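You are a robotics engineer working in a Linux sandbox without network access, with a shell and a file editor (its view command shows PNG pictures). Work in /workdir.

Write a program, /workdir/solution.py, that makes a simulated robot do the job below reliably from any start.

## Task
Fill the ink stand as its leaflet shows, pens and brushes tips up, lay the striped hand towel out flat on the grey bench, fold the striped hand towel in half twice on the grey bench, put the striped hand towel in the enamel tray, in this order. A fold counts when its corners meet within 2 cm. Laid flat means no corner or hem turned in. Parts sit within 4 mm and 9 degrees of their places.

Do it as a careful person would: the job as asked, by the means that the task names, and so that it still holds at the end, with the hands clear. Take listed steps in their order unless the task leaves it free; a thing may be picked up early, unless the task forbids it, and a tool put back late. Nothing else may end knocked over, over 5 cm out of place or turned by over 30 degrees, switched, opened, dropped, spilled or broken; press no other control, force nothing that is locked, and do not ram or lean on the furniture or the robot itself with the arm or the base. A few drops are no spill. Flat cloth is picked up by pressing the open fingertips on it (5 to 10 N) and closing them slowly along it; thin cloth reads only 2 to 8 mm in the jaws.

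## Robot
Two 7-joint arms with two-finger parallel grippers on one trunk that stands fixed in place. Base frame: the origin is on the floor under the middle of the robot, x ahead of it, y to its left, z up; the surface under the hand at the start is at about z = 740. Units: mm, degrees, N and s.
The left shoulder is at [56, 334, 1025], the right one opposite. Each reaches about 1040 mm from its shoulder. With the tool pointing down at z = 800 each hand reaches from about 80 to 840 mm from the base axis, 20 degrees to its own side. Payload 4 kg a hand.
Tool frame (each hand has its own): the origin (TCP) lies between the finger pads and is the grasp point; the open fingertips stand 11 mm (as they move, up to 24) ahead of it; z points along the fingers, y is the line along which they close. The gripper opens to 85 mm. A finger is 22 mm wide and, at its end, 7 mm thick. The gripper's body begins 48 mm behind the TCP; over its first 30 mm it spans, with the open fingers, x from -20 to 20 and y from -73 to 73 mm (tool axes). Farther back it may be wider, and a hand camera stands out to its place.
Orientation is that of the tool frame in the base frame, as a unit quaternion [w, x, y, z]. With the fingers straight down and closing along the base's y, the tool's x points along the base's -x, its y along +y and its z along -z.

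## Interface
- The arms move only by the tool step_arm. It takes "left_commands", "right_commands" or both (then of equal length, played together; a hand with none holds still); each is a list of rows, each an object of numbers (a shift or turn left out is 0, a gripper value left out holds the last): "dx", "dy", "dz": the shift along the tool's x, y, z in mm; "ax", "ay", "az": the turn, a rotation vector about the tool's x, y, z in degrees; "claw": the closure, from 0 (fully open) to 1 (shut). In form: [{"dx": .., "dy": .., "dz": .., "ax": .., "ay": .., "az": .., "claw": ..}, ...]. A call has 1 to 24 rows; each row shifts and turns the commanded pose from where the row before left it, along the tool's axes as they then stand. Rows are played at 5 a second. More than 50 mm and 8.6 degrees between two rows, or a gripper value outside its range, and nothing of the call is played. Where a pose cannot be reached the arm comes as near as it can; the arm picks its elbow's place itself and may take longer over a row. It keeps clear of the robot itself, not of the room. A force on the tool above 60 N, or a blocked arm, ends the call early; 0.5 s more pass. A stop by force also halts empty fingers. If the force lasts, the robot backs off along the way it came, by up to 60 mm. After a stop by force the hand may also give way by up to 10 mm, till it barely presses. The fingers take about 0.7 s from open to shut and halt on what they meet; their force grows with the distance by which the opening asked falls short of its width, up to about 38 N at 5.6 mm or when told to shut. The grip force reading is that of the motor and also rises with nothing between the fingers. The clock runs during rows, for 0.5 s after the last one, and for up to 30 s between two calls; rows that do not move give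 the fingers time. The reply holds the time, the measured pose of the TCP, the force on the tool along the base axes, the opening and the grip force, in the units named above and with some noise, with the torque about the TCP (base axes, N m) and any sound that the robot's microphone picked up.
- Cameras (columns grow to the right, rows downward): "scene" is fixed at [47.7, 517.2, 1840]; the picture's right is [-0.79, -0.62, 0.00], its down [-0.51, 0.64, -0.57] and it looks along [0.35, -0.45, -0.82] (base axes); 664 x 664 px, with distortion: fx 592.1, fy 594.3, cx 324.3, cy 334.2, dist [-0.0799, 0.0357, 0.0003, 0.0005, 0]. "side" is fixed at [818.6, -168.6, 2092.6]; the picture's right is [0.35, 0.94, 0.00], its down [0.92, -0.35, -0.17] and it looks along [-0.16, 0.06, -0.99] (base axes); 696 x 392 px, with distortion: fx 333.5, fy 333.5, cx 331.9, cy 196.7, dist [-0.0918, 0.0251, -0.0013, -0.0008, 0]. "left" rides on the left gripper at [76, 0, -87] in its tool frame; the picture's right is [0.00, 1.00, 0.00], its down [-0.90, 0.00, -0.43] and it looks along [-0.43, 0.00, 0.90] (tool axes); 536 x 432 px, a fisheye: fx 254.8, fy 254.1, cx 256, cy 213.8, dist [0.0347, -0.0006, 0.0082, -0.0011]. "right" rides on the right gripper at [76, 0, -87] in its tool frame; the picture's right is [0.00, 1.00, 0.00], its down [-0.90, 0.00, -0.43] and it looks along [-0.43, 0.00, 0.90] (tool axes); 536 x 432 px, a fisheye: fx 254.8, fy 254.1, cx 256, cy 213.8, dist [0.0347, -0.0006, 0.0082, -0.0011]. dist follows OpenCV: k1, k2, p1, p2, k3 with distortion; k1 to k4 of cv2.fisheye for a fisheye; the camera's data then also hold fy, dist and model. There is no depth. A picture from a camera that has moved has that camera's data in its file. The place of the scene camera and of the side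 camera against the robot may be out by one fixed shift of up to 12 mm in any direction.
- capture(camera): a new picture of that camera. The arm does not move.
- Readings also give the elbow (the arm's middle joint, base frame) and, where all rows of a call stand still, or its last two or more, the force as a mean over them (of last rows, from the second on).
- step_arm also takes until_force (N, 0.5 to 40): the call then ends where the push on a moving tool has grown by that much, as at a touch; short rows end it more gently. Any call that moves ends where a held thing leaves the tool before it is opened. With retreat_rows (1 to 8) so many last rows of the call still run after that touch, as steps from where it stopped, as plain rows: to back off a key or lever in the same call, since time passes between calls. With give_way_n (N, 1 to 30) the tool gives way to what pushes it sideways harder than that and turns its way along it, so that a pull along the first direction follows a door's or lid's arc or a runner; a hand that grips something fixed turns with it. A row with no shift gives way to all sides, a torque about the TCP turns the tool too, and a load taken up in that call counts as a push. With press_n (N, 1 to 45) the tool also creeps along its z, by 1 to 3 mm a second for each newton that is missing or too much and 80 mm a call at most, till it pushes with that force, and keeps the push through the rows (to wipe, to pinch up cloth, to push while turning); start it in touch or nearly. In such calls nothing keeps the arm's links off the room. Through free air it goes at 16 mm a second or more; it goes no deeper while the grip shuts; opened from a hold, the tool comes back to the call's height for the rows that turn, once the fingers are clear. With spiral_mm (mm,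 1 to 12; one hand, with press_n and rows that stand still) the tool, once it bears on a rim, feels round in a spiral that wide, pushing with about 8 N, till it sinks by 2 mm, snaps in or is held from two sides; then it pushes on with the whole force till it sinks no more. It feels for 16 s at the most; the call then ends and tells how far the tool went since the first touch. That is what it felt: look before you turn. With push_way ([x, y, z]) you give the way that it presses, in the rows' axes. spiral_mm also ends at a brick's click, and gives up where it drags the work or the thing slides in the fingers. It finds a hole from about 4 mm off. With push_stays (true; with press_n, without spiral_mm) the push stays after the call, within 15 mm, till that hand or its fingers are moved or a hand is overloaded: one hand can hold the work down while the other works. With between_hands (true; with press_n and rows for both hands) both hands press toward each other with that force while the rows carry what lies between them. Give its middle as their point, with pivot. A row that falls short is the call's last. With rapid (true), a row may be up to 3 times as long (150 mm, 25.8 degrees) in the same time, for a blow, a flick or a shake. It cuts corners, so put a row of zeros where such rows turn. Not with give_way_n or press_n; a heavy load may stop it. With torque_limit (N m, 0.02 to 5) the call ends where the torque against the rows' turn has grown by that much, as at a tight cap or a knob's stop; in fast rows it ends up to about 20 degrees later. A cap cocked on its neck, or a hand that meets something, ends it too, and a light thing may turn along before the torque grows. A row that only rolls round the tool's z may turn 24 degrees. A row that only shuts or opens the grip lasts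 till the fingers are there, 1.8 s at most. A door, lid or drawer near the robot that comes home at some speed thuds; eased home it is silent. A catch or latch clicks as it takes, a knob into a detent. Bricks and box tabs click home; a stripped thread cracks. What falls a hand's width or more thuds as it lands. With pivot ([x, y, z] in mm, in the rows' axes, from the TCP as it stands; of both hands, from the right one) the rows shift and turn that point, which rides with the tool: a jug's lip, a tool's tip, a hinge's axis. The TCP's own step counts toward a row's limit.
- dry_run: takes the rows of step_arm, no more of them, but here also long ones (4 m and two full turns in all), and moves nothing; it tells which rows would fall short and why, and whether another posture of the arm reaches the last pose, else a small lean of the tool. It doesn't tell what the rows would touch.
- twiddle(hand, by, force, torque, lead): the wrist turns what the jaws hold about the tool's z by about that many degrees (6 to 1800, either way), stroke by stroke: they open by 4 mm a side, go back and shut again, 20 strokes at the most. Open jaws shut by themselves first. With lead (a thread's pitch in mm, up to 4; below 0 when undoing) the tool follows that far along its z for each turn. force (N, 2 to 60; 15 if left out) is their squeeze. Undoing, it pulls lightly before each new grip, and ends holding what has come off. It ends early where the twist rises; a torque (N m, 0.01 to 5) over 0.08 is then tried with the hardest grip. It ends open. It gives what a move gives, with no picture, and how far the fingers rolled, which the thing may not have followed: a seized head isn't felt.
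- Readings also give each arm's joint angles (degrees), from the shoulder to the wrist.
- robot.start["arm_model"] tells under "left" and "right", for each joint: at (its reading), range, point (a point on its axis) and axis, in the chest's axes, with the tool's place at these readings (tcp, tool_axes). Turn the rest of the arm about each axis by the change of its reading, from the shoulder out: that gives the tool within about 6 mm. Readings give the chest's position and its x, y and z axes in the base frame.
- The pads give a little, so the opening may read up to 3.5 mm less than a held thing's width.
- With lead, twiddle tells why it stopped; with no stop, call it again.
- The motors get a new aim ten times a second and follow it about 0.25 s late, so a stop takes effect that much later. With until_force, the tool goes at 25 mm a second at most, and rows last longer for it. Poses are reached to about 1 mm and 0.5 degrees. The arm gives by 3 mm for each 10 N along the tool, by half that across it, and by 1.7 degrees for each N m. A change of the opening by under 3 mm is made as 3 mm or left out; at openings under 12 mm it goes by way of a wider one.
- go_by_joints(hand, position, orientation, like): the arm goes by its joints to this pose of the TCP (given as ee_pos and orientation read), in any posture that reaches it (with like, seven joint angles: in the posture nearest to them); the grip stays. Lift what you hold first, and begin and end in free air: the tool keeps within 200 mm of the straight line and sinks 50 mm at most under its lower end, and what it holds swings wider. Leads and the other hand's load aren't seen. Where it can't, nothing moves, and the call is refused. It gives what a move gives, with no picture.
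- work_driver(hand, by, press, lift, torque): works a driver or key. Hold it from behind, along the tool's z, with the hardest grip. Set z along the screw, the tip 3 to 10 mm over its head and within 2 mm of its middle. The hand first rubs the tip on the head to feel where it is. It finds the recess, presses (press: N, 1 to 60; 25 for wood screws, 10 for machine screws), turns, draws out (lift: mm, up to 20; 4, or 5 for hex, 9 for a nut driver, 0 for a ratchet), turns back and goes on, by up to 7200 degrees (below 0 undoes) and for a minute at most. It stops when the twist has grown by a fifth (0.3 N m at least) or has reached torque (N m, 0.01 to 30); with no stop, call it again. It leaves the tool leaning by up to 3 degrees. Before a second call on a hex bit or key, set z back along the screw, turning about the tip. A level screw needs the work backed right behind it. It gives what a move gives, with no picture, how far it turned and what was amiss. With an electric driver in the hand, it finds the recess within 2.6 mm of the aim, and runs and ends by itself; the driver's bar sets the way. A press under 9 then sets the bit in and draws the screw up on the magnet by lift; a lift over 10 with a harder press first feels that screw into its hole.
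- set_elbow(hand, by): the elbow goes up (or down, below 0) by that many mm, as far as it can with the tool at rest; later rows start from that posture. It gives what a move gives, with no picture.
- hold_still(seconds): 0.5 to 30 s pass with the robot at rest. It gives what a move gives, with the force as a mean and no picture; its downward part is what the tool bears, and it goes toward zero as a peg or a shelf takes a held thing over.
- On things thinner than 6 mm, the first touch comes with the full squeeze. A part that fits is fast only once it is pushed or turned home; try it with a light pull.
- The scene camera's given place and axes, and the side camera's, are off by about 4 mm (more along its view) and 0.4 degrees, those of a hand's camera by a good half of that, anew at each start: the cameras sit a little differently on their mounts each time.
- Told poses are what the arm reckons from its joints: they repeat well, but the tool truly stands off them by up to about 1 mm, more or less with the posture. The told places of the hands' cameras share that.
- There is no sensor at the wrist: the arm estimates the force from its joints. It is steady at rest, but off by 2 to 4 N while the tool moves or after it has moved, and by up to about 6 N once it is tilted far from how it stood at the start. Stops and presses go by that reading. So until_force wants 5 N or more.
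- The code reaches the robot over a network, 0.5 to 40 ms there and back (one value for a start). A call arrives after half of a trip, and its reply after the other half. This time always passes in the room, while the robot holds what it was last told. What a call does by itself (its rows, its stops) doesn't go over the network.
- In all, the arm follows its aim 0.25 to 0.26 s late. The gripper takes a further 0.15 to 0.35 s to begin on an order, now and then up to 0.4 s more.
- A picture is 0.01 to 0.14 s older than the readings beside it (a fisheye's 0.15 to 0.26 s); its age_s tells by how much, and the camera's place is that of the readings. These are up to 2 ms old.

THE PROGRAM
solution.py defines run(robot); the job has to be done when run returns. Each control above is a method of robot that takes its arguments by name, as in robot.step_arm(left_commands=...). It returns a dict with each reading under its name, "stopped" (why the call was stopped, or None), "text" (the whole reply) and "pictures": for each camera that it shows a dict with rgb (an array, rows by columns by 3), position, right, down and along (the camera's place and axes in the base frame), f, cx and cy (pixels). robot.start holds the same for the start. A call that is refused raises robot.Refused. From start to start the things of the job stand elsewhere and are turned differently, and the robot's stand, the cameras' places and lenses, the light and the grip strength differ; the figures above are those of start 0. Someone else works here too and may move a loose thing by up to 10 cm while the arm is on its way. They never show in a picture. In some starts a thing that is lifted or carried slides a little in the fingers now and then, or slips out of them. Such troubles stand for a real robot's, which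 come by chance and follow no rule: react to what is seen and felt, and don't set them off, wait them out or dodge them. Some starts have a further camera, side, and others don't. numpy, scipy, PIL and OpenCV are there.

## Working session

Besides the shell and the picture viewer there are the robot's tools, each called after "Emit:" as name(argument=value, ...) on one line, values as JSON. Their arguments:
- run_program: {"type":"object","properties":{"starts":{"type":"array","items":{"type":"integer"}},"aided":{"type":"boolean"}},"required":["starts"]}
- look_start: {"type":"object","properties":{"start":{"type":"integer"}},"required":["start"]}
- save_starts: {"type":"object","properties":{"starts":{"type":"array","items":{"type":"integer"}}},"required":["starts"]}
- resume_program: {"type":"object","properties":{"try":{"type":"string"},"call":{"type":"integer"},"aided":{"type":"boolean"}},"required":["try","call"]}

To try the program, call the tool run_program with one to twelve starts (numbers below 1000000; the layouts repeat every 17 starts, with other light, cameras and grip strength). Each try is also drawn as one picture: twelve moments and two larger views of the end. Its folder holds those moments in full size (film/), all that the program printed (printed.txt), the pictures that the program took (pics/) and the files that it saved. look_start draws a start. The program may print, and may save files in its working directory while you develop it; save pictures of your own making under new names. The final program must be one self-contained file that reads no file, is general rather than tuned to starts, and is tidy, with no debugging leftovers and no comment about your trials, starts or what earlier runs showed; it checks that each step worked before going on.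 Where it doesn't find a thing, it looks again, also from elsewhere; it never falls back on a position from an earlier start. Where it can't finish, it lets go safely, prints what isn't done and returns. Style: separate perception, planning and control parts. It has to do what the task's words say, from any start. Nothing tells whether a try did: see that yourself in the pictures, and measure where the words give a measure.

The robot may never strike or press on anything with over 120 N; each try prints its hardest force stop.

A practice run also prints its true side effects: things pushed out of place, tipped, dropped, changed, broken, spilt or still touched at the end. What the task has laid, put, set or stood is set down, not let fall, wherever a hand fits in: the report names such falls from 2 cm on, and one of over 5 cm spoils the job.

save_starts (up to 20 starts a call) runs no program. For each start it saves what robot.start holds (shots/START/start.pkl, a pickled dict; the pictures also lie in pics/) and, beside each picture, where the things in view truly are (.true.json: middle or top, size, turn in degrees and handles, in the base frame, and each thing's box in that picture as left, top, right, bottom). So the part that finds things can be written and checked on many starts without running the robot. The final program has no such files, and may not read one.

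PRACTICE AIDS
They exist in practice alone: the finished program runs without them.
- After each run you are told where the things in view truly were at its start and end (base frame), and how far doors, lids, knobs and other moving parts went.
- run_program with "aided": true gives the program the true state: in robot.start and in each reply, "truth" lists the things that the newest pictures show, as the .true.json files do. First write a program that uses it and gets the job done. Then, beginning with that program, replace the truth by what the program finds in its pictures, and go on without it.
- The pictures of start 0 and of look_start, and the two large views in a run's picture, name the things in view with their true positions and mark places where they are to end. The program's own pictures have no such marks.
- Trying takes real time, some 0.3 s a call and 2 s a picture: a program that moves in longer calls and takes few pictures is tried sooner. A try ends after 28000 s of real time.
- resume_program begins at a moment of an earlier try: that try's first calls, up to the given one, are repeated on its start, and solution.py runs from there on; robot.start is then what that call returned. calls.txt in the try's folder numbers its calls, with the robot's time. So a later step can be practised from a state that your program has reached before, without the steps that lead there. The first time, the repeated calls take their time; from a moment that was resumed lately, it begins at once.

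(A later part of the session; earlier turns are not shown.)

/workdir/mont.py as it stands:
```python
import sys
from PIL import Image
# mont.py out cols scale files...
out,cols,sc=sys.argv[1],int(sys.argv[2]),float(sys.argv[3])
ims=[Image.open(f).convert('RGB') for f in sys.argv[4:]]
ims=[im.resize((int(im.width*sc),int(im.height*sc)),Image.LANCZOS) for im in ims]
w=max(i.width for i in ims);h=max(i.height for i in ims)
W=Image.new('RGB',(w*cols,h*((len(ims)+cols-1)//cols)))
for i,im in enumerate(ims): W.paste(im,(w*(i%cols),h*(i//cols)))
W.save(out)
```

Emit:
run_program(starts=[11,28,12,29,15,32], aided=true)

```text
start 11: the program ran to its end; ended at 119 s after 65 calls; force stops 0; side effects: none; picture: runs/020_start11/film.png
truly, at the start (base frame, mm): ink stand middle [573.0, -140.0, 753.0], turned -103.0 degrees; black ink bottle middle [708.0, 122.0, 767.0], turned 176.0 degrees; red ink bottle middle [535.0, 140.0, 776.0], turned -122.0 degrees; blue ink bottle middle [587.0, 68.0, 767.0], turned 63.0 degrees; rinsing pot middle [325.0, 352.0, 766.0], turned -106.0 degrees; green dip pen middle [350.0, 214.0, 764.0], turned 0.0 degrees; orange dip pen middle [264.0, 214.0, 764.0], turned 0.0 degrees; purple ink brush middle [393.0, 214.0, 764.0], turned 0.0 degrees; yellow ink brush middle [307.0, 214.0, 764.0], turned 0.0 degrees; striped hand towel middle [353.0, -84.0, 760.0], its own corners [[292.0, -169.0, 742.0], [297.0, -38.0, 741.0], [370.0, -78.0, 821.0], [424.0, -144.0, 741.0]], 26% lying open; grey bench top [586.0, -116.0, 740.0], turned -90.0 degrees; towel tray top [357.0, -412.0, 744.0], turned -80.0 degrees; pen board middle [396.0, 214.0, 749.0], turned -90.0 degrees; enamel tray middle [357.0, -412.0, 752.0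], turned -80.0 degrees; ink stand leaflet middle [799.0, -137.0, 873.0], turned -101.0 degrees
truly, at the end (base frame, mm): ink stand middle [573.0, -140.0, 753.0], turned -103.0 degrees; black ink bottle middle [708.0, 122.0, 767.0], turned 176.0 degrees; red ink bottle middle [535.0, 140.0, 776.0], turned -122.0 degrees; blue ink bottle middle [587.0, 68.0, 767.0], turned 63.0 degrees; rinsing pot middle [325.0, 352.0, 766.0], turned -106.0 degrees; green dip pen middle [350.0, 214.0, 764.0], turned 0.0 degrees; orange dip pen middle [264.0, 214.0, 764.0], turned 0.0 degrees; purple ink brush middle [393.0, 214.0, 764.0], turned 0.0 degrees; yellow ink brush middle [307.0, 214.0, 764.0], turned 0.0 degrees; striped hand towel middle [351.0, -85.0, 757.0], its own corners [[274.0, -163.0, 743.0], [297.0, -38.0, 741.0], [365.0, -89.0, 811.0], [424.0, -144.0, 742.0]], 28% lying open; grey bench top [586.0, -116.0, 740.0], turned -90.0 degrees; towel tray top [357.0, -412.0, 744.0], turned -80.0 degrees; enamel tray middle [357.0, -412.0, 752.0], turned -80.0 degrees; pen board middle [396.0, 214.0, 749.0], turned -90.0 degrees

start 28: the program ran to its end; ended at 261 s after 133 calls; force stops 0; side effects: studio towel is still touched; picture: runs/020_start28/film.png
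truly, at the start (base frame, mm): ink stand middle [573.0, -140.0, 753.0], turned -103.0 degrees; black ink bottle middle [708.0, 122.0, 767.0], turned 176.0 degrees; red ink bottle middle [535.0, 140.0, 776.0], turned -122.0 degrees; blue ink bottle middle [587.0, 68.0, 767.0], turned 63.0 degrees; rinsing pot middle [325.0, 352.0, 766.0], turned -106.0 degrees; green dip pen middle [350.0, 214.0, 764.0], turned 0.0 degrees; orange dip pen middle [264.0, 214.0, 764.0], turned 0.0 degrees; purple ink brush middle [393.0, 214.0, 764.0], turned 0.0 degrees; yellow ink brush middle [307.0, 214.0, 764.0], turned 0.0 degrees; striped hand towel middle [353.0, -84.0, 760.0], its own corners [[292.0, -169.0, 742.0], [297.0, -38.0, 741.0], [370.0, -78.0, 821.0], [424.0, -144.0, 741.0]], 26% lying open; grey bench top [586.0, -116.0, 740.0], turned -90.0 degrees; towel tray top [357.0, -412.0, 744.0], turned -80.0 degrees; ink stand leaflet middle [799.0, -137.0, 873.0], turned -101.0 degrees; pen board middle [396.0, 214.0, 749.0], turned -90.0 degrees
truly, at the end (base frame, mm): ink stand middle [573.0, -140.0, 753.0], turned -103.0 degrees; black ink bottle middle [708.0, 122.0, 767.0], turned 176.0 degrees; red ink bottle middle [535.0, 140.0, 776.0], turned -122.0 degrees; blue ink bottle middle [587.0, 68.0, 767.0], turned 63.0 degrees; rinsing pot middle [325.0, 352.0, 766.0], turned -106.0 degrees; green dip pen middle [350.0, 214.0, 764.0], turned 0.0 degrees; orange dip pen middle [264.0, 214.0, 764.0], turned 0.0 degrees; purple ink brush middle [393.0, 214.0, 764.0], turned 0.0 degrees; yellow ink brush middle [307.0, 214.0, 764.0], turned 0.0 degrees; striped hand towel middle [369.0, -160.0, 751.0], its own corners [[415.0, 38.0, 747.0], [278.0, -161.0,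 742.0], [363.0, -367.0, 816.0], [250.0, -71.0, 752.0]], 50% lying open; grey bench top [586.0, -116.0, 740.0], turned -90.0 degrees; towel tray top [357.0, -412.0, 744.0], turned -80.0 degrees; enamel tray middle [357.0, -412.0, 752.0], turned -80.0 degrees; pen board middle [396.0, 214.0, 749.0], turned -90.0 degrees

start 12: the program ran to its end; ended at 155 s after 89 calls; force stops 0; side effects: none; picture: runs/020_start12/film.png
truly, at the start (base frame, mm): ink stand middle [623.0, -165.0, 753.0], turned -69.0 degrees; black ink bottle middle [591.0, 140.0, 776.0], turned 116.0 degrees; red ink bottle middle [540.0, 236.0, 776.0], turned -74.0 degrees; blue ink bottle middle [592.0, -7.0, 767.0], turned -11.0 degrees; rinsing pot middle [654.0, 29.0, 766.0], turned 82.0 degrees; green dip pen middle [400.0, 164.0, 764.0], turned 0.0 degrees; orange dip pen middle [314.0, 164.0, 764.0], turned 0.0 degrees; purple ink brush middle [443.0, 164.0, 764.0], turned 0.0 degrees; yellow ink brush middle [357.0, 164.0, 764.0], turned 0.0 degrees; striped hand towel middle [462.0, -104.0, 760.0], its own corners [[391.0, -171.0, 741.0], [400.0, -34.0, 741.0], [478.0, -16.0, 762.0], [503.0, -235.0, 742.0]], 33% lying open; grey bench top [636.0, -166.0, 740.0], turned -90.0 degrees; towel tray top [419.0, -461.0, 744.0], turned -103.0 degrees; pen board middle [446.0, 164.0, 749.0], turned -90.0 degrees; enamel tray middle [419.0, -461.0, 752.0], turned -103.0 degrees; ink stand leaflet middle [844.0, -142.0, 873.0], turned -94.0 degrees
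truly, at the end (base frame, mm): ink stand middle [623.0, -165.0, 753.0], turned -69.0 degrees; black ink bottle middle [591.0, 140.0, 776.0], turned 116.0 degrees; red ink bottle middle [540.0, 236.0, 776.0], turned -74.0 degrees; blue ink bottle middle [592.0, -7.0, 767.0], turned -11.0 degrees; rinsing pot middle [654.0, 29.0, 766.0], turned 82.0 degrees; green dip pen middle [400.0, 164.0, 764.0], turned 0.0 degrees; orange dip pen middle [314.0, 164.0, 764.0], turned 0.0 degrees; purple ink brush middle [443.0, 164.0, 764.0], turned 0.0 degrees; yellow ink brush middle [357.0, 164.0, 764.0], turned 0.0 degrees; striped hand towel middle [452.0, -180.0, 748.0], its own corners [[327.0, -258.0, 741.0], [478.0, 18.0, 741.0], [338.0, -118.0, 741.0], [430.0, -317.0, 745.0]], 48% lying open; grey bench top [636.0, -166.0, 740.0], turned -90.0 degrees; towel tray top [419.0, -461.0, 744.0], turned -103.0 degrees; enamel tray middle [419.0, -461.0, 752.0], turned -103.0 degrees; ink stand leaflet middle [844.0, -142.0, 873.0], turned -94.0 degrees

start 29: the program ran to its end; ended at 91 s after 62 calls; force stops 0; side effects: none; picture: runs/020_start29/film.png
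truly, at the start (base frame, mm): ink stand middle [623.0, -165.0, 753.0], turned -69.0 degrees; black ink bottle middle [591.0, 140.0, 776.0], turned 116.0 degrees; red ink bottle middle [540.0, 236.0, 776.0], turned -74.0 degrees; blue ink bottle middle [592.0, -7.0, 767.0], turned -11.0 degrees; rinsing pot middle [654.0, 29.0, 766.0], turned 82.0 degrees; green dip pen middle [400.0, 164.0, 764.0], turned 0.0 degrees; orange dip pen middle [314.0, 164.0, 764.0], turned 0.0 degrees; purple ink brush middle [443.0, 164.0, 764.0], turned 0.0 degrees; yellow ink brush middle [357.0, 164.0, 764.0], turned 0.0 degrees; striped hand towel middle [462.0, -104.0, 760.0], its own corners [[391.0, -171.0, 741.0], [400.0, -34.0, 741.0], [478.0, -16.0, 762.0], [504.0, -235.0, 742.0]], 33% lying open; grey bench top [636.0, -166.0, 740.0], turned -90.0 degrees; towel tray top [420.0, -460.0, 744.0], turned -103.0 degrees; pen board middle [446.0, 164.0, 749.0], turned -90.0 degrees
truly, at the end (base frame, mm): ink stand middle [623.0, -165.0, 753.0], turned -69.0 degrees; black ink bottle middle [591.0, 140.0, 776.0], turned 116.0 degrees; red ink bottle middle [540.0, 236.0, 776.0], turned -74.0 degrees; blue ink bottle middle [592.0, -7.0, 767.0], turned -11.0 degrees; rinsing pot middle [654.0, 29.0, 766.0], turned 82.0 degrees; green dip pen middle [400.0, 164.0, 764.0], turned 0.0 degrees; orange dip pen middle [314.0, 164.0, 764.0], turned 0.0 degrees; purple ink brush middle [443.0, 164.0, 764.0], turned 0.0 degrees; yellow ink brush middle [357.0, 164.0, 764.0], turned 0.0 degrees; striped hand towel middle [460.0, -106.0, 759.0], its own corners [[380.0, -174.0, 741.0], [400.0, -34.0, 741.0], [482.0, -13.0, 765.0], [472.0, -250.0, 741.0]], 36% lying open; grey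 bench top [636.0, -166.0, 740.0], turned -90.0 degrees; towel tray top [420.0, -460.0, 744.0], turned -103.0 degrees; enamel tray middle [420.0, -460.0, 752.0], turned -103.0 degrees; ink stand leaflet middle [844.0, -142.0, 873.0], turned -94.0 degrees; pen board middle [446.0, 164.0, 749.0], turned -90.0 degrees

start 15: the program ran to its end; ended at 179 s after 99 calls; force stops 0; side effects: none; picture: runs/020_start15/film.png
truly, at the start (base frame, mm): ink stand middle [677.0, -92.0, 753.0], turned -103.0 degrees; black ink bottle middle [648.0, 216.0, 776.0], turned -166.0 degrees; red ink bottle middle [654.0, 301.0, 776.0], turned 132.0 degrees; blue ink bottle middle [670.0, 128.0, 767.0], turned 129.0 degrees; rinsing pot middle [595.0, 82.0, 766.0], turned 118.0 degrees; green dip pen middle [452.0, 270.0, 764.0], turned -1.0 degrees; orange dip pen middle [366.0, 270.0, 764.0], turned -1.0 degrees; purple ink brush middle [495.0, 269.0, 764.0], turned -1.0 degrees; yellow ink brush middle [409.0, 270.0, 764.0], turned -1.0 degrees; striped hand towel middle [549.0, -81.0, 761.0], its own corners [[499.0, -171.0, 743.0], [492.0, -28.0, 741.0], [521.0, -72.0, 787.0], [620.0, -167.0, 778.0]], 26% lying open; grey bench top [686.0, -66.0, 740.0], turned -90.0 degrees; towel tray top [484.0, -349.0, 744.0], turned -89.0 degrees; pen board middle [498.0, 269.0, 749.0], turned -91.0 degrees; enamel tray middle [484.0, -349.0, 752.0], turned -89.0 degrees
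truly, at the end (base frame, mm): ink stand middle [677.0, -92.0, 753.0], turned -102.0 degrees; black ink bottle middle [648.0, 216.0, 776.0], turned -166.0 degrees; red ink bottle middle [654.0, 301.0, 776.0], turned 132.0 degrees; blue ink bottle middle [670.0, 128.0, 767.0], turned 129.0 degrees; rinsing pot middle [595.0, 82.0, 766.0], turned 118.0 degrees; green dip pen middle [452.0, 270.0, 764.0], turned -1.0 degrees; orange dip pen middle [366.0, 270.0, 764.0], turned -1.0 degrees; purple ink brush middle [495.0, 269.0, 764.0], turned -1.0 degrees; yellow ink brush middle [409.0, 270.0, 764.0], turned -1.0 degrees; striped hand towel middle [461.0, -31.0, 742.0], its own corners [[334.0, -209.0, 750.0], [338.0, 147.0, 741.0], [573.0, 145.0, 757.0], [578.0, -196.0, 752.0]], 98% lying open; grey bench top [686.0, -66.0, 740.0], turned -90.0 degrees; towel tray top [484.0, -349.0, 744.0], turned -89.0 degrees; pen board middle [498.0, 269.0, 749.0], turned -91.0 degrees; enamel tray middle [484.0, -349.0, 752.0], turned -89.0 degrees; ink stand leaflet middle [911.0, -45.0, 873.0], turned -101.0 degrees

start 32: the program ran to its end; ended at 178 s after 101 calls; force stops 0; side effects: none; picture: runs/020_start32/film.png
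truly, at the start (base frame, mm): ink stand middle [677.0, -92.0, 753.0], turned -103.0 degrees; black ink bottle middle [648.0, 216.0, 776.0], turned -166.0 degrees; red ink bottle middle [654.0, 301.0, 776.0], turned 132.0 degrees; blue ink bottle middle [670.0, 128.0, 767.0], turned 129.0 degrees; rinsing pot middle [595.0, 82.0, 766.0], turned 118.0 degrees; green dip pen middle [452.0, 270.0, 764.0], turned -1.0 degrees; orange dip pen middle [366.0, 270.0, 764.0], turned -1.0 degrees; purple ink brush middle [495.0, 269.0, 764.0], turned -1.0 degrees; yellow ink brush middle [409.0, 270.0, 764.0], turned -1.0 degrees; striped hand towel middle [549.0, -81.0, 761.0], its own corners [[499.0, -171.0, 743.0], [492.0, -28.0, 741.0], [521.0, -72.0, 787.0], [620.0, -167.0, 778.0]], 26% lying open; grey bench top [686.0, -66.0, 740.0], turned -90.0 degrees; towel tray top [484.0, -349.0, 744.0], turned -89.0 degrees; pen board middle [498.0, 269.0, 749.0], turned -91.0 degrees; enamel tray middle [484.0, -349.0, 752.0], turned -89.0 degrees
truly, at the end (base frame, mm): ink stand middle [677.0, -92.0, 753.0], turned -103.0 degrees; black ink bottle middle [648.0, 216.0, 776.0], turned -166.0 degrees; red ink bottle middle [654.0, 301.0, 776.0], turned 132.0 degrees; blue ink bottle middle [670.0, 128.0, 767.0], turned 129.0 degrees; rinsing pot middle [595.0, 82.0, 766.0], turned 118.0 degrees; green dip pen middle [452.0, 270.0, 764.0], turned -1.0 degrees; orange dip pen middle [366.0, 270.0, 764.0], turned -1.0 degrees; purple ink brush middle [495.0, 269.0, 764.0], turned -1.0 degrees; yellow ink brush middle [409.0, 270.0, 764.0], turned -1.0 degrees; striped hand towel middle [451.0, -91.0, 749.0], its own corners [[370.0, 32.0, 741.0], [368.0, -64.0, 741.0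], [498.0, -192.0, 745.0], [531.0, 10.0, 744.0]], 37% lying open; grey bench top [686.0, -66.0, 740.0], turned -90.0 degrees; towel tray top [484.0, -349.0, 744.0], turned -89.0 degrees; pen board middle [498.0, 269.0, 749.0], turned -91.0 degrees; enamel tray middle [484.0, -349.0, 752.0], turned -89.0 degrees; ink stand leaflet middle [911.0, -45.0, 873.0], turned -101.0 degrees
```

```bash
cd /workdir; for s in 11 28 12 29 15 32; do echo == $s; grep '^\*' runs/020_start$s/log.txt | grep -v strain | cut -c1-190 | sed 's/sides.*//'; done
```

```text
== 11
* place [ 342.  -104.1  740. ] 2.0 194.0
* #15 t24 inspect right area 0.28 S0.83 h5 c0:2 C0.62 h13 FALSE C0.42 h16 FALSE | open 0.26 top 81 z [ 2  1 81  1] 
* #21 t39 took {'right': (0.0, True)} r->c0:29 | open 0.27 top 76 z [ 2  1 76  1] 
* #29 t50 inspect right area 0.28 S0.98 h0 c0:3 C0.58 h13 FALSE | open 0.27 top 76 z [ 2  1 76  1] 
* #35 t65 took {'right': (0.0, True)} r->c0:29 | open 0.27 top 74 z [ 2  1 74  1] 
* #43 t76 inspect right area 0.29 S0.97 h1 c0:3 C0.59 h13 FALSE | open 0.27 top 74 z [ 2  1 74  1] 
* #49 t91 took {'right': (0.0, True)} r->c0:28 | open 0.27 top 72 z [ 3  1 72  2] 
* #57 t102 inspect right area 0.29 S0.97 h3 c0:5 C0.57 h11 FALSE | open 0.27 top 72 z [ 3  1 72  2] 
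* #63 t116 took {'right': (0.0, True)} r->c0:27 | open 0.28 top 71 z [ 3  1 71  2] 
* UNFINISHED the towel is not laid out flat
== 28
* place [ 345.  -100.9  740. ] 2.0 200.0
* #16 t25 inspect right area 0.27 S0.83 h3 c0:4 C0.62 h13 FALSE | open 0.26 top 81 z [ 2  1 81  1] 
* #21 t37 took {'right': (0.0, True)} r->c0:23 | open 0.27 top 73 z [ 3  1 73  2] 
* #29 t48 inspect right area 0.28 S0.88 h0 c0:3 S0.44 h2 FALSE | open 0.27 top 72 z [ 3  1 72  1] 
* #35 t63 took {'right': (1.7, True)} r->c0:22 | open 0.27 top 70 z [ 2  1 70  2] 
* #37 t72 drawn | open 0.29 top 82 z [34  1 29  6] 
* #43 t79 inspect left area 0.27 C0.99 h0 c1:4 | open 0.29 top 82 z [35  1 29  6] 
* #48 t88 took {'left': (0.0, True)} l->c1:30 | open 0.29 top 82 z [35  1 29  6] 
* #60 t106 inspect right area 0.29 C0.96 h0 c1:2 | open 0.29 top 53 z [ 1  1 33  5] 
* #66 t122 took {'right': (1.7, False)} r->c1:19 | open 0.28 top 51 z [ 1 14 33  3] 
* #69 t136 drawn | open 0.42 top 75 z [31 56  1 26] 
* #75 t144 inspect left area 0.44 S0.75 h22 c3:2 | open 0.42 top 75 z [31 56  1 25] 
* #81 t163 took {'left': (2.6, True)} l->c3:13 | open 0.41 top 75 z [33 55  1 16] 
* #84 t170 stretched 406.7 | open 0.26 top 304 z [196 274 116 289] 
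* #93 t185 inspect left area 0.46 C0.96 h0 c2:4 S0.67 h3 c0:4 S0.58 h5 c3:14 | open 0.42 top 53 z [ 1 11  1  1] 
* #99 t196 took {'left': (2.0, True)} l->c0:25 | open 0.42 top 53 z [ 1 10  1  1] 
* #102 t202 stretched 324.0 | open 0.19 top 303 z [158 270  97 171] 
* #103 t208 laid 1 25.0 | open 0.55 top 49 z [ 3  1 14 22] 
* #104 t210 opened | open 0.59 top 50 z [ 1  1  6 20] 
* #106 t212 left | open 0.6 top 49 z [ 2  1  6 21] 
* #109 t217 swept | open 0.58 top 56 z [ 5  1  3 39] 
* #110 t219 released | open 0.58 top 54 z [ 1  1  4 28] 
* #117 t229 inspect right area 0.62 C0.97 h0 c2:3 C0.55 h5 FALSE S0.52 h41 c3:9 | open 0.58 top 54 z [ 1  1  4 28] 
* #123 t240 took {'right': (1.7, True)} r->c2:18 | open 0.57 top 55 z [ 1  1 27 30] 
* #125 t249 drawn | open 0.5 top 80 z [ 7  2 76 12] 
* #133 t261 inspect left area 0.51 S0.55 h5 c3:6 S0.54 h8 c0:13 | open 0.5 top 80 z [ 7  2 76 12] 
* LIMIT
== 12
* place [ 384.  -149.8  740. ] 0.0 242.0
* #16 t24 inspect right area 0.35 S0.92 h5 c3:4 S0.89 h8 c0:18 | open 0.33 top 57 z [ 1  1 22  2] 
* #21 t33 took {'right': (0.0, True)} r->c3:29 | open 0.33 top 57 z [ 1  1 22  2] 
* #29 t41 inspect right area 0.36 S0.98 h3 c3:3 S0.82 h11 c0:18 | open 0.33 top 57 z [ 1  1 22  2] 
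* #35 t54 took {'right': (0.0, True)} r->c3:28 | open 0.33 top 57 z [ 1  1 22  1] 
* #43 t62 inspect right area 0.36 S0.98 h5 c3:6 S0.80 h10 c0:18 | open 0.33 top 57 z [ 1  1 22  1] 
* #48 t71 took {'right': (1.6, True)} r->c3:26 | open 0.32 top 57 z [ 1  1 22  1] 
* #50 t80 drawn | open 0.54 top 71 z [ 7  1  1 43] 
* #56 t87 inspect left area 0.56 C0.98 h5 c2:2 C0.92 h3 c1:1 | open 0.55 top 71 z [ 7  1  1 44] 
* #61 t97 took {'left': (0.0, True)} l->c2:29 | open 0.56 top 71 z [13  1  1 44] 
* #73 t115 inspect right area 0.57 C0.99 h3 c2:2 C0.96 h3 c1:3 S0.73 h8 c3:6 | open 0.52 top 39 z [17  1  1  1] 
* #79 t132 took {'left': (0.8, True), 'right': (2.4, True)} l->c1:21 r->c3:13 | open 0.51 top 39 z [18  1  1  6] 
* #82 t140 stretched 394.8 | open 0.2 top 305 z [129 261 133 278] 
* UNFINISHED the towel is not laid out flat
== 29
* place [ 389.  -147.2  740. ] 0.0 250.0
* #16 t25 inspect right area 0.34 S0.92 h0 c3:1 S0.85 h2 c0:15 | open 0.33 top 57 z [ 1  1 22  2] 
* #21 t34 took {'right': (0.0, True)} r->c3:34 | open 0.33 top 57 z [ 1  1 22  1] 
* #29 t42 inspect right area 0.35 S0.97 h0 c3:1 S0.76 h3 c0:15 | open 0.33 top 57 z [ 1  1 22  1] 
* #34 t51 took {'right': (0.0, True)} r->c3:29 | open 0.33 top 57 z [ 1  1 23  1] 
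* #42 t60 inspect right area 0.36 S0.98 h0 c3:2 S0.66 h5 c0:10 | open 0.34 top 57 z [ 1  1 24  1] 
* #47 t69 took {'right': (0.0, True)} r->c3:30 | open 0.35 top 57 z [ 1  1 25  1] 
* #55 t78 inspect right area 0.37 S0.96 h0 c3:2 S0.69 h8 c0:14 | open 0.35 top 57 z [ 1  1 25  1] 
* #60 t88 took {'right': (0.0, True)} r->c3:29 | open 0.36 top 56 z [ 1  1 25  1] 
* UNFINISHED the towel is not laid out flat
== 15
* place [442.  -34.7 740. ] 2.0 300.0
* #15 t24 inspect right area 0.26 S0.99 h3 c0:4 C0.46 h5 FALSE C0.46 h16 FALSE | open 0.26 top 58 z [ 3  1 47 38] 
* #20 t36 took {'right': (2.5, True)} r->c0:12 | open 0.25 top 52 z [18  1 42 38] 
* #22 t45 drawn | open 0.38 top 76 z [68  1  1  2] 
* #28 t51 inspect left area 0.39 C0.94 h3 c1:7 C0.49 h5 c2:5 C0.41 h8 FALSE | open 0.38 top 76 z [69  1  2  2] 
* #33 t60 took {'left': (2.5, True)} l->c1:13 | open 0.36 top 76 z [69  9  2  2] 
* #36 t67 stretched 331.1 | open 0.08 top 302 z [294 286  61  60] 
* #37 t72 laid 0 0.0 | open 0.9 top 19 z [14  4  1  2] 
* #38 t73 opened | open 0.97 top 25 z [25 18  1  2] 
* #39 t75 swept | open 0.98 top 15 z [ 3 14  1  2] 
* #40 t76 released | open 0.98 top 16 z [ 6 16  1  2] 
* #47 t86 inspect right area 1.03 C0.98 h7 c2:5 C0.97 h8 c1:4 S0.95 h0 c3:1 S0.83 h8 c0:9 | open 0.98 top 16 z [ 6 16  1  2] 
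* #53 t100 took {'left': (2.5, True), 'right': (0.0, True)} l->c2:12 r->c3:31 | open 0.94 top 22 z [ 6 15  9  3] 
* #64 t115 inspect right area 1.03 S0.98 h3 c3:5 C0.95 h7 c1:4 C0.87 h7 c2:5 S0.83 h10 c0:7 | open 0.97 top 16 z [ 6 16  1  3] 
* #70 t128 took {'left': (2.5, True), 'right': (1.6, True)} l->c2:12 r->c3:14 | open 0.9 top 26 z [ 6 16 11 11] 
* #73 t134 stretched 336.3 | open 0.1 top 299 z [ 49  66 285 277] 
* #74 t139 laid 1 15.0 | open 0.9 top 21 z [9 1 8 3] 
* #75 t141 opened | open 0.95 top 20 z [10  1  9 10] 
* #77 t144 left | open 0.97 top 17 z [10  1 17 13] 
* #80 t148 swept | open 0.97 top 17 z [10  1 16  1] 
* #81 t150 released | open 0.97 top 17 z [10  1 17  9] 
* #88 t159 inspect right area 1.06 S0.99 h5 c3:4 S0.96 h5 c0:4 C0.85 h5 c2:8 C0.83 h5 c1:5 | open 0.97 top 17 z [10  1 17  9] 
* #95 t174 took {'left': (1.6, True), 'right': (0.0, True)} l->c2:14 r->c3:18 | open 0.96 top 27 z [10  1 24 12] 
* UNFINISHED the towel is not laid out flat
== 32
* place [440.  -33.5 740. ] 0.0 298.0
* #17 t25 inspect right area 0.25 S0.98 h0 c0:4 C0.49 h8 FALSE C0.47 h18 FALSE | open 0.26 top 58 z [ 3  1 47 38] 
* #23 t39 took {'right': (1.7, True)} r->c0:7 | open 0.25 top 51 z [22  1 44 38] 
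* #25 t48 drawn | open 0.53 top 69 z [69  1  1  1] 
* #31 t55 inspect left area 0.55 C1.00 h8 c2:1 C0.48 h12 FALSE | open 0.53 top 68 z [68  1  1  1] 
* #36 t65 took {'left': (0.0, True)} l->c2:26 | open 0.52 top 68 z [68  1  1  1] 
* #48 t82 inspect right area 0.51 C0.98 h0 c2:4 C0.47 h2 FALSE | open 0.5 top 38 z [14  1  1  1] 
* #53 t92 took {'right': (0.0, True)} r->c2:20 | open 0.49 top 36 z [14  1  1  1] 
* #61 t101 inspect right area 0.50 C0.56 h2 c2:7 C0.51 h0 FALSE | open 0.49 top 36 z [14  1  1  1] 
* #66 t110 took {'right': (1.7, True)} r->c2:12 | open 0.47 top 35 z [14  1  5  1] 
* #69 t122 drawn | open 0.39 top 74 z [ 1  1 52  1] 
* #75 t130 inspect left area 0.39 S0.93 h8 c3:2 | open 0.39 top 74 z [ 1  1 52  1] 
* #81 t144 took {'left': (0.0, True)} l->c3:29 | open 0.4 top 74 z [ 1  1 52  4] 
* #93 t163 inspect right area 0.37 S0.99 h0 c3:3 C0.47 h3 c1:4 | open 0.36 top 32 z [1 1 5 4] 
* #99 t175 took {'right': (0.0, True)} r->c3:30 | open 0.36 top 33 z [1 1 5 4] 
* UNFINISHED the towel is not laid out flat
```

```bash
cd /workdir && grep -B7 'took' runs/020_start32/log.txt | cut -c1-170 | sed 's/| open.*//' | head -42; python3 mont.py v/a.png 5 0.62 runs/020_start15/i0*.jpg runs/020_start15/i1*.jpg runs/020_start32/i0*.jpg runs/020_start28/i0{75,93}.jpg runs/020_start28/i1*.jpg runs/020_start12/i0{56,73}.jpg 2>&1 | tail -1; ls runs/020_start15/*.jpg
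```

```text
* #17 t25 inspect right area 0.25 S0.98 h0 c0:4 C0.49 h8 FALSE C0.47 h18 FALSE 
  #18 t31 R 20 [ 493.8 -153.2  805. ] w34.4 F [-2.9 -0.1 -1.7]  
  #19 t33 R 1 [ 493.7 -153.2  769.6] w34.4 F [-1.2 -0.3  1. ] {'until_force': 10.0} 
  #20 t34 R 3 [ 493.9 -152.9  765.5] w34.4 F [-1.4 -2.   4. ] {'press_n': 7.0} 
  #21 t36 R 6 [ 505.6 -142.   766.4] w8.1 F [-3.2 -2.7  9.7] {'press_n': 7.0} 
  #22 t38 R 4 [ 505.3 -141.3  767. ] w1.7 F [-2.1 -0.5  2.8] {'press_n': 3.0} 
  #23 t39 R 1 [ 505.2 -140.3  778.6] w1.7 F [-3.  -0.3  1.3]  
* #23 t39 took {'right': (1.7, True)} r->c0:7 
--
  #31 cap left inspect<work_from_one_corner wall 220
* #31 t55 inspect left area 0.55 C1.00 h8 c2:1 C0.48 h12 FALSE 
  #32 t59 L 12 [509.  102.5 804.5] w33.9 F [-0.1  1.9  1.1]  
  #33 t61 L 1 [510.  101.5 769.1] w33.9 F [-1.   3.6  3. ] {'until_force': 10.0} 
  #34 t62 L 3 [509.2 102.  765.4] w33.9 F [-1.2  2.8  3.3] {'press_n': 7.0} 
  #35 t64 L 6 [494.5  96.4 765.1] w0.0 F [2.8 3.7 6. ] {'press_n': 7.0} 
  #36 t65 L 1 [493.3  96.7 775.2] w0.0 F [-0.5  1.7  1.3]  
* #36 t65 took {'left': (0.0, True)} l->c2:26 
--
  #48 cap right inspect<run wall 289
* #48 t82 inspect right area 0.51 C0.98 h0 c2:4 C0.47 h2 FALSE 
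  #49 t86 R 12 [503.  105.6 804.4] w34.4 F [-0.6  1.2 -0.3]  
  #50 t88 R 1 [502.8 105.6 769.2] w34.4 F [-1.3  0.1  1.1] {'until_force': 10.0} 
  #51 t90 R 3 [503.3 106.  764.8] w34.7 F [-1.2 -1.6  5.5] {'press_n': 7.0} 
  #52 t91 R 6 [488.7 101.6 765.5] w0.0 F [ 0.3 -0.9  5.5] {'press_n': 7.0} 
  #53 t92 R 1 [486.8 100.8 772.5] w0.0 F [-0.5 -1.  -1.2]  
* #53 t92 took {'right': (0.0, True)} r->c2:20 
--
  #61 cap right inspect<run wall 323
* #61 t101 inspect right area 0.50 C0.56 h2 c2:7 C0.51 h0 FALSE 
  #62 t104 R 12 [488.2 108.3 804.3] w33.6 F [-1.9 -0.2  1.7]  
  #63 t106 R 1 [488.1 106.8 768.4] w33.6 F [-2.4  0.   0.7] {'until_force': 10.0} 
  #64 t108 R 3 [488.8 107.9 764.6] w33.9 F [-2.4 -2.2  7.4] {'press_n': 7.0} 
  #65 t109 R 6 [474.8 104.3 765.6] w1.7 F [1.  1.2 9.6] {'press_n': 7.0} 
  #66 t110 R 1 [472.  102.5 772.8] w1.7 F [-2.1  1.1  0.8]  
* #66 t110 took {'right': (1.7, True)} r->c2:12 
--
* strain left 1.34 -7.61 [ 23.08  48.03 -25.2   73.01  20.74  63.38  30.85]
  #76 t137 go_by_joints left [ 23.1  48.  -25.2  73.   20.7  63.4  30.9] [ 22.8  48.1 -25.6  72.9  21.   63.6  30.8] None
  #77 t138 L 2 [524.8  -6.6 804.6] w33.6 F [-1.2  3.4  0.7]  
  #78 t140 L 1 [524.5  -6.9 768.9] w33.6 F [0.5 1.  1. ] {'until_force': 10.0} 
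  #79 t141 L 3 [525.1  -7.2 764.7] w33.9 F [-0.8  4.6  7.3] {'press_n': 7.0} 
  #80 t144 L 6 [509.7 -10.3 765.6] w0.0 F [1.1 1.5 7.2] {'press_n': 7.0} 
FileNotFoundError: [Errno 2] No such file or directory: 'runs/020_start15/i1*.jpg'
runs/020_start15/i015.jpg
runs/020_start15/i028.jpg
runs/020_start15/i047.jpg
runs/020_start15/i064.jpg
runs/020_start15/i088.jpg
```

```bash
cd /workdir && python3 mont.py v/a.png 5 0.62 runs/020_start15/i0*.jpg runs/020_start32/i0{31,48,75,93}.jpg runs/020_start28/i0{43,75,93}.jpg runs/020_start28/i117.jpg runs/020_start12/i0{56,73}.jpg
```

```text
(no output)
```

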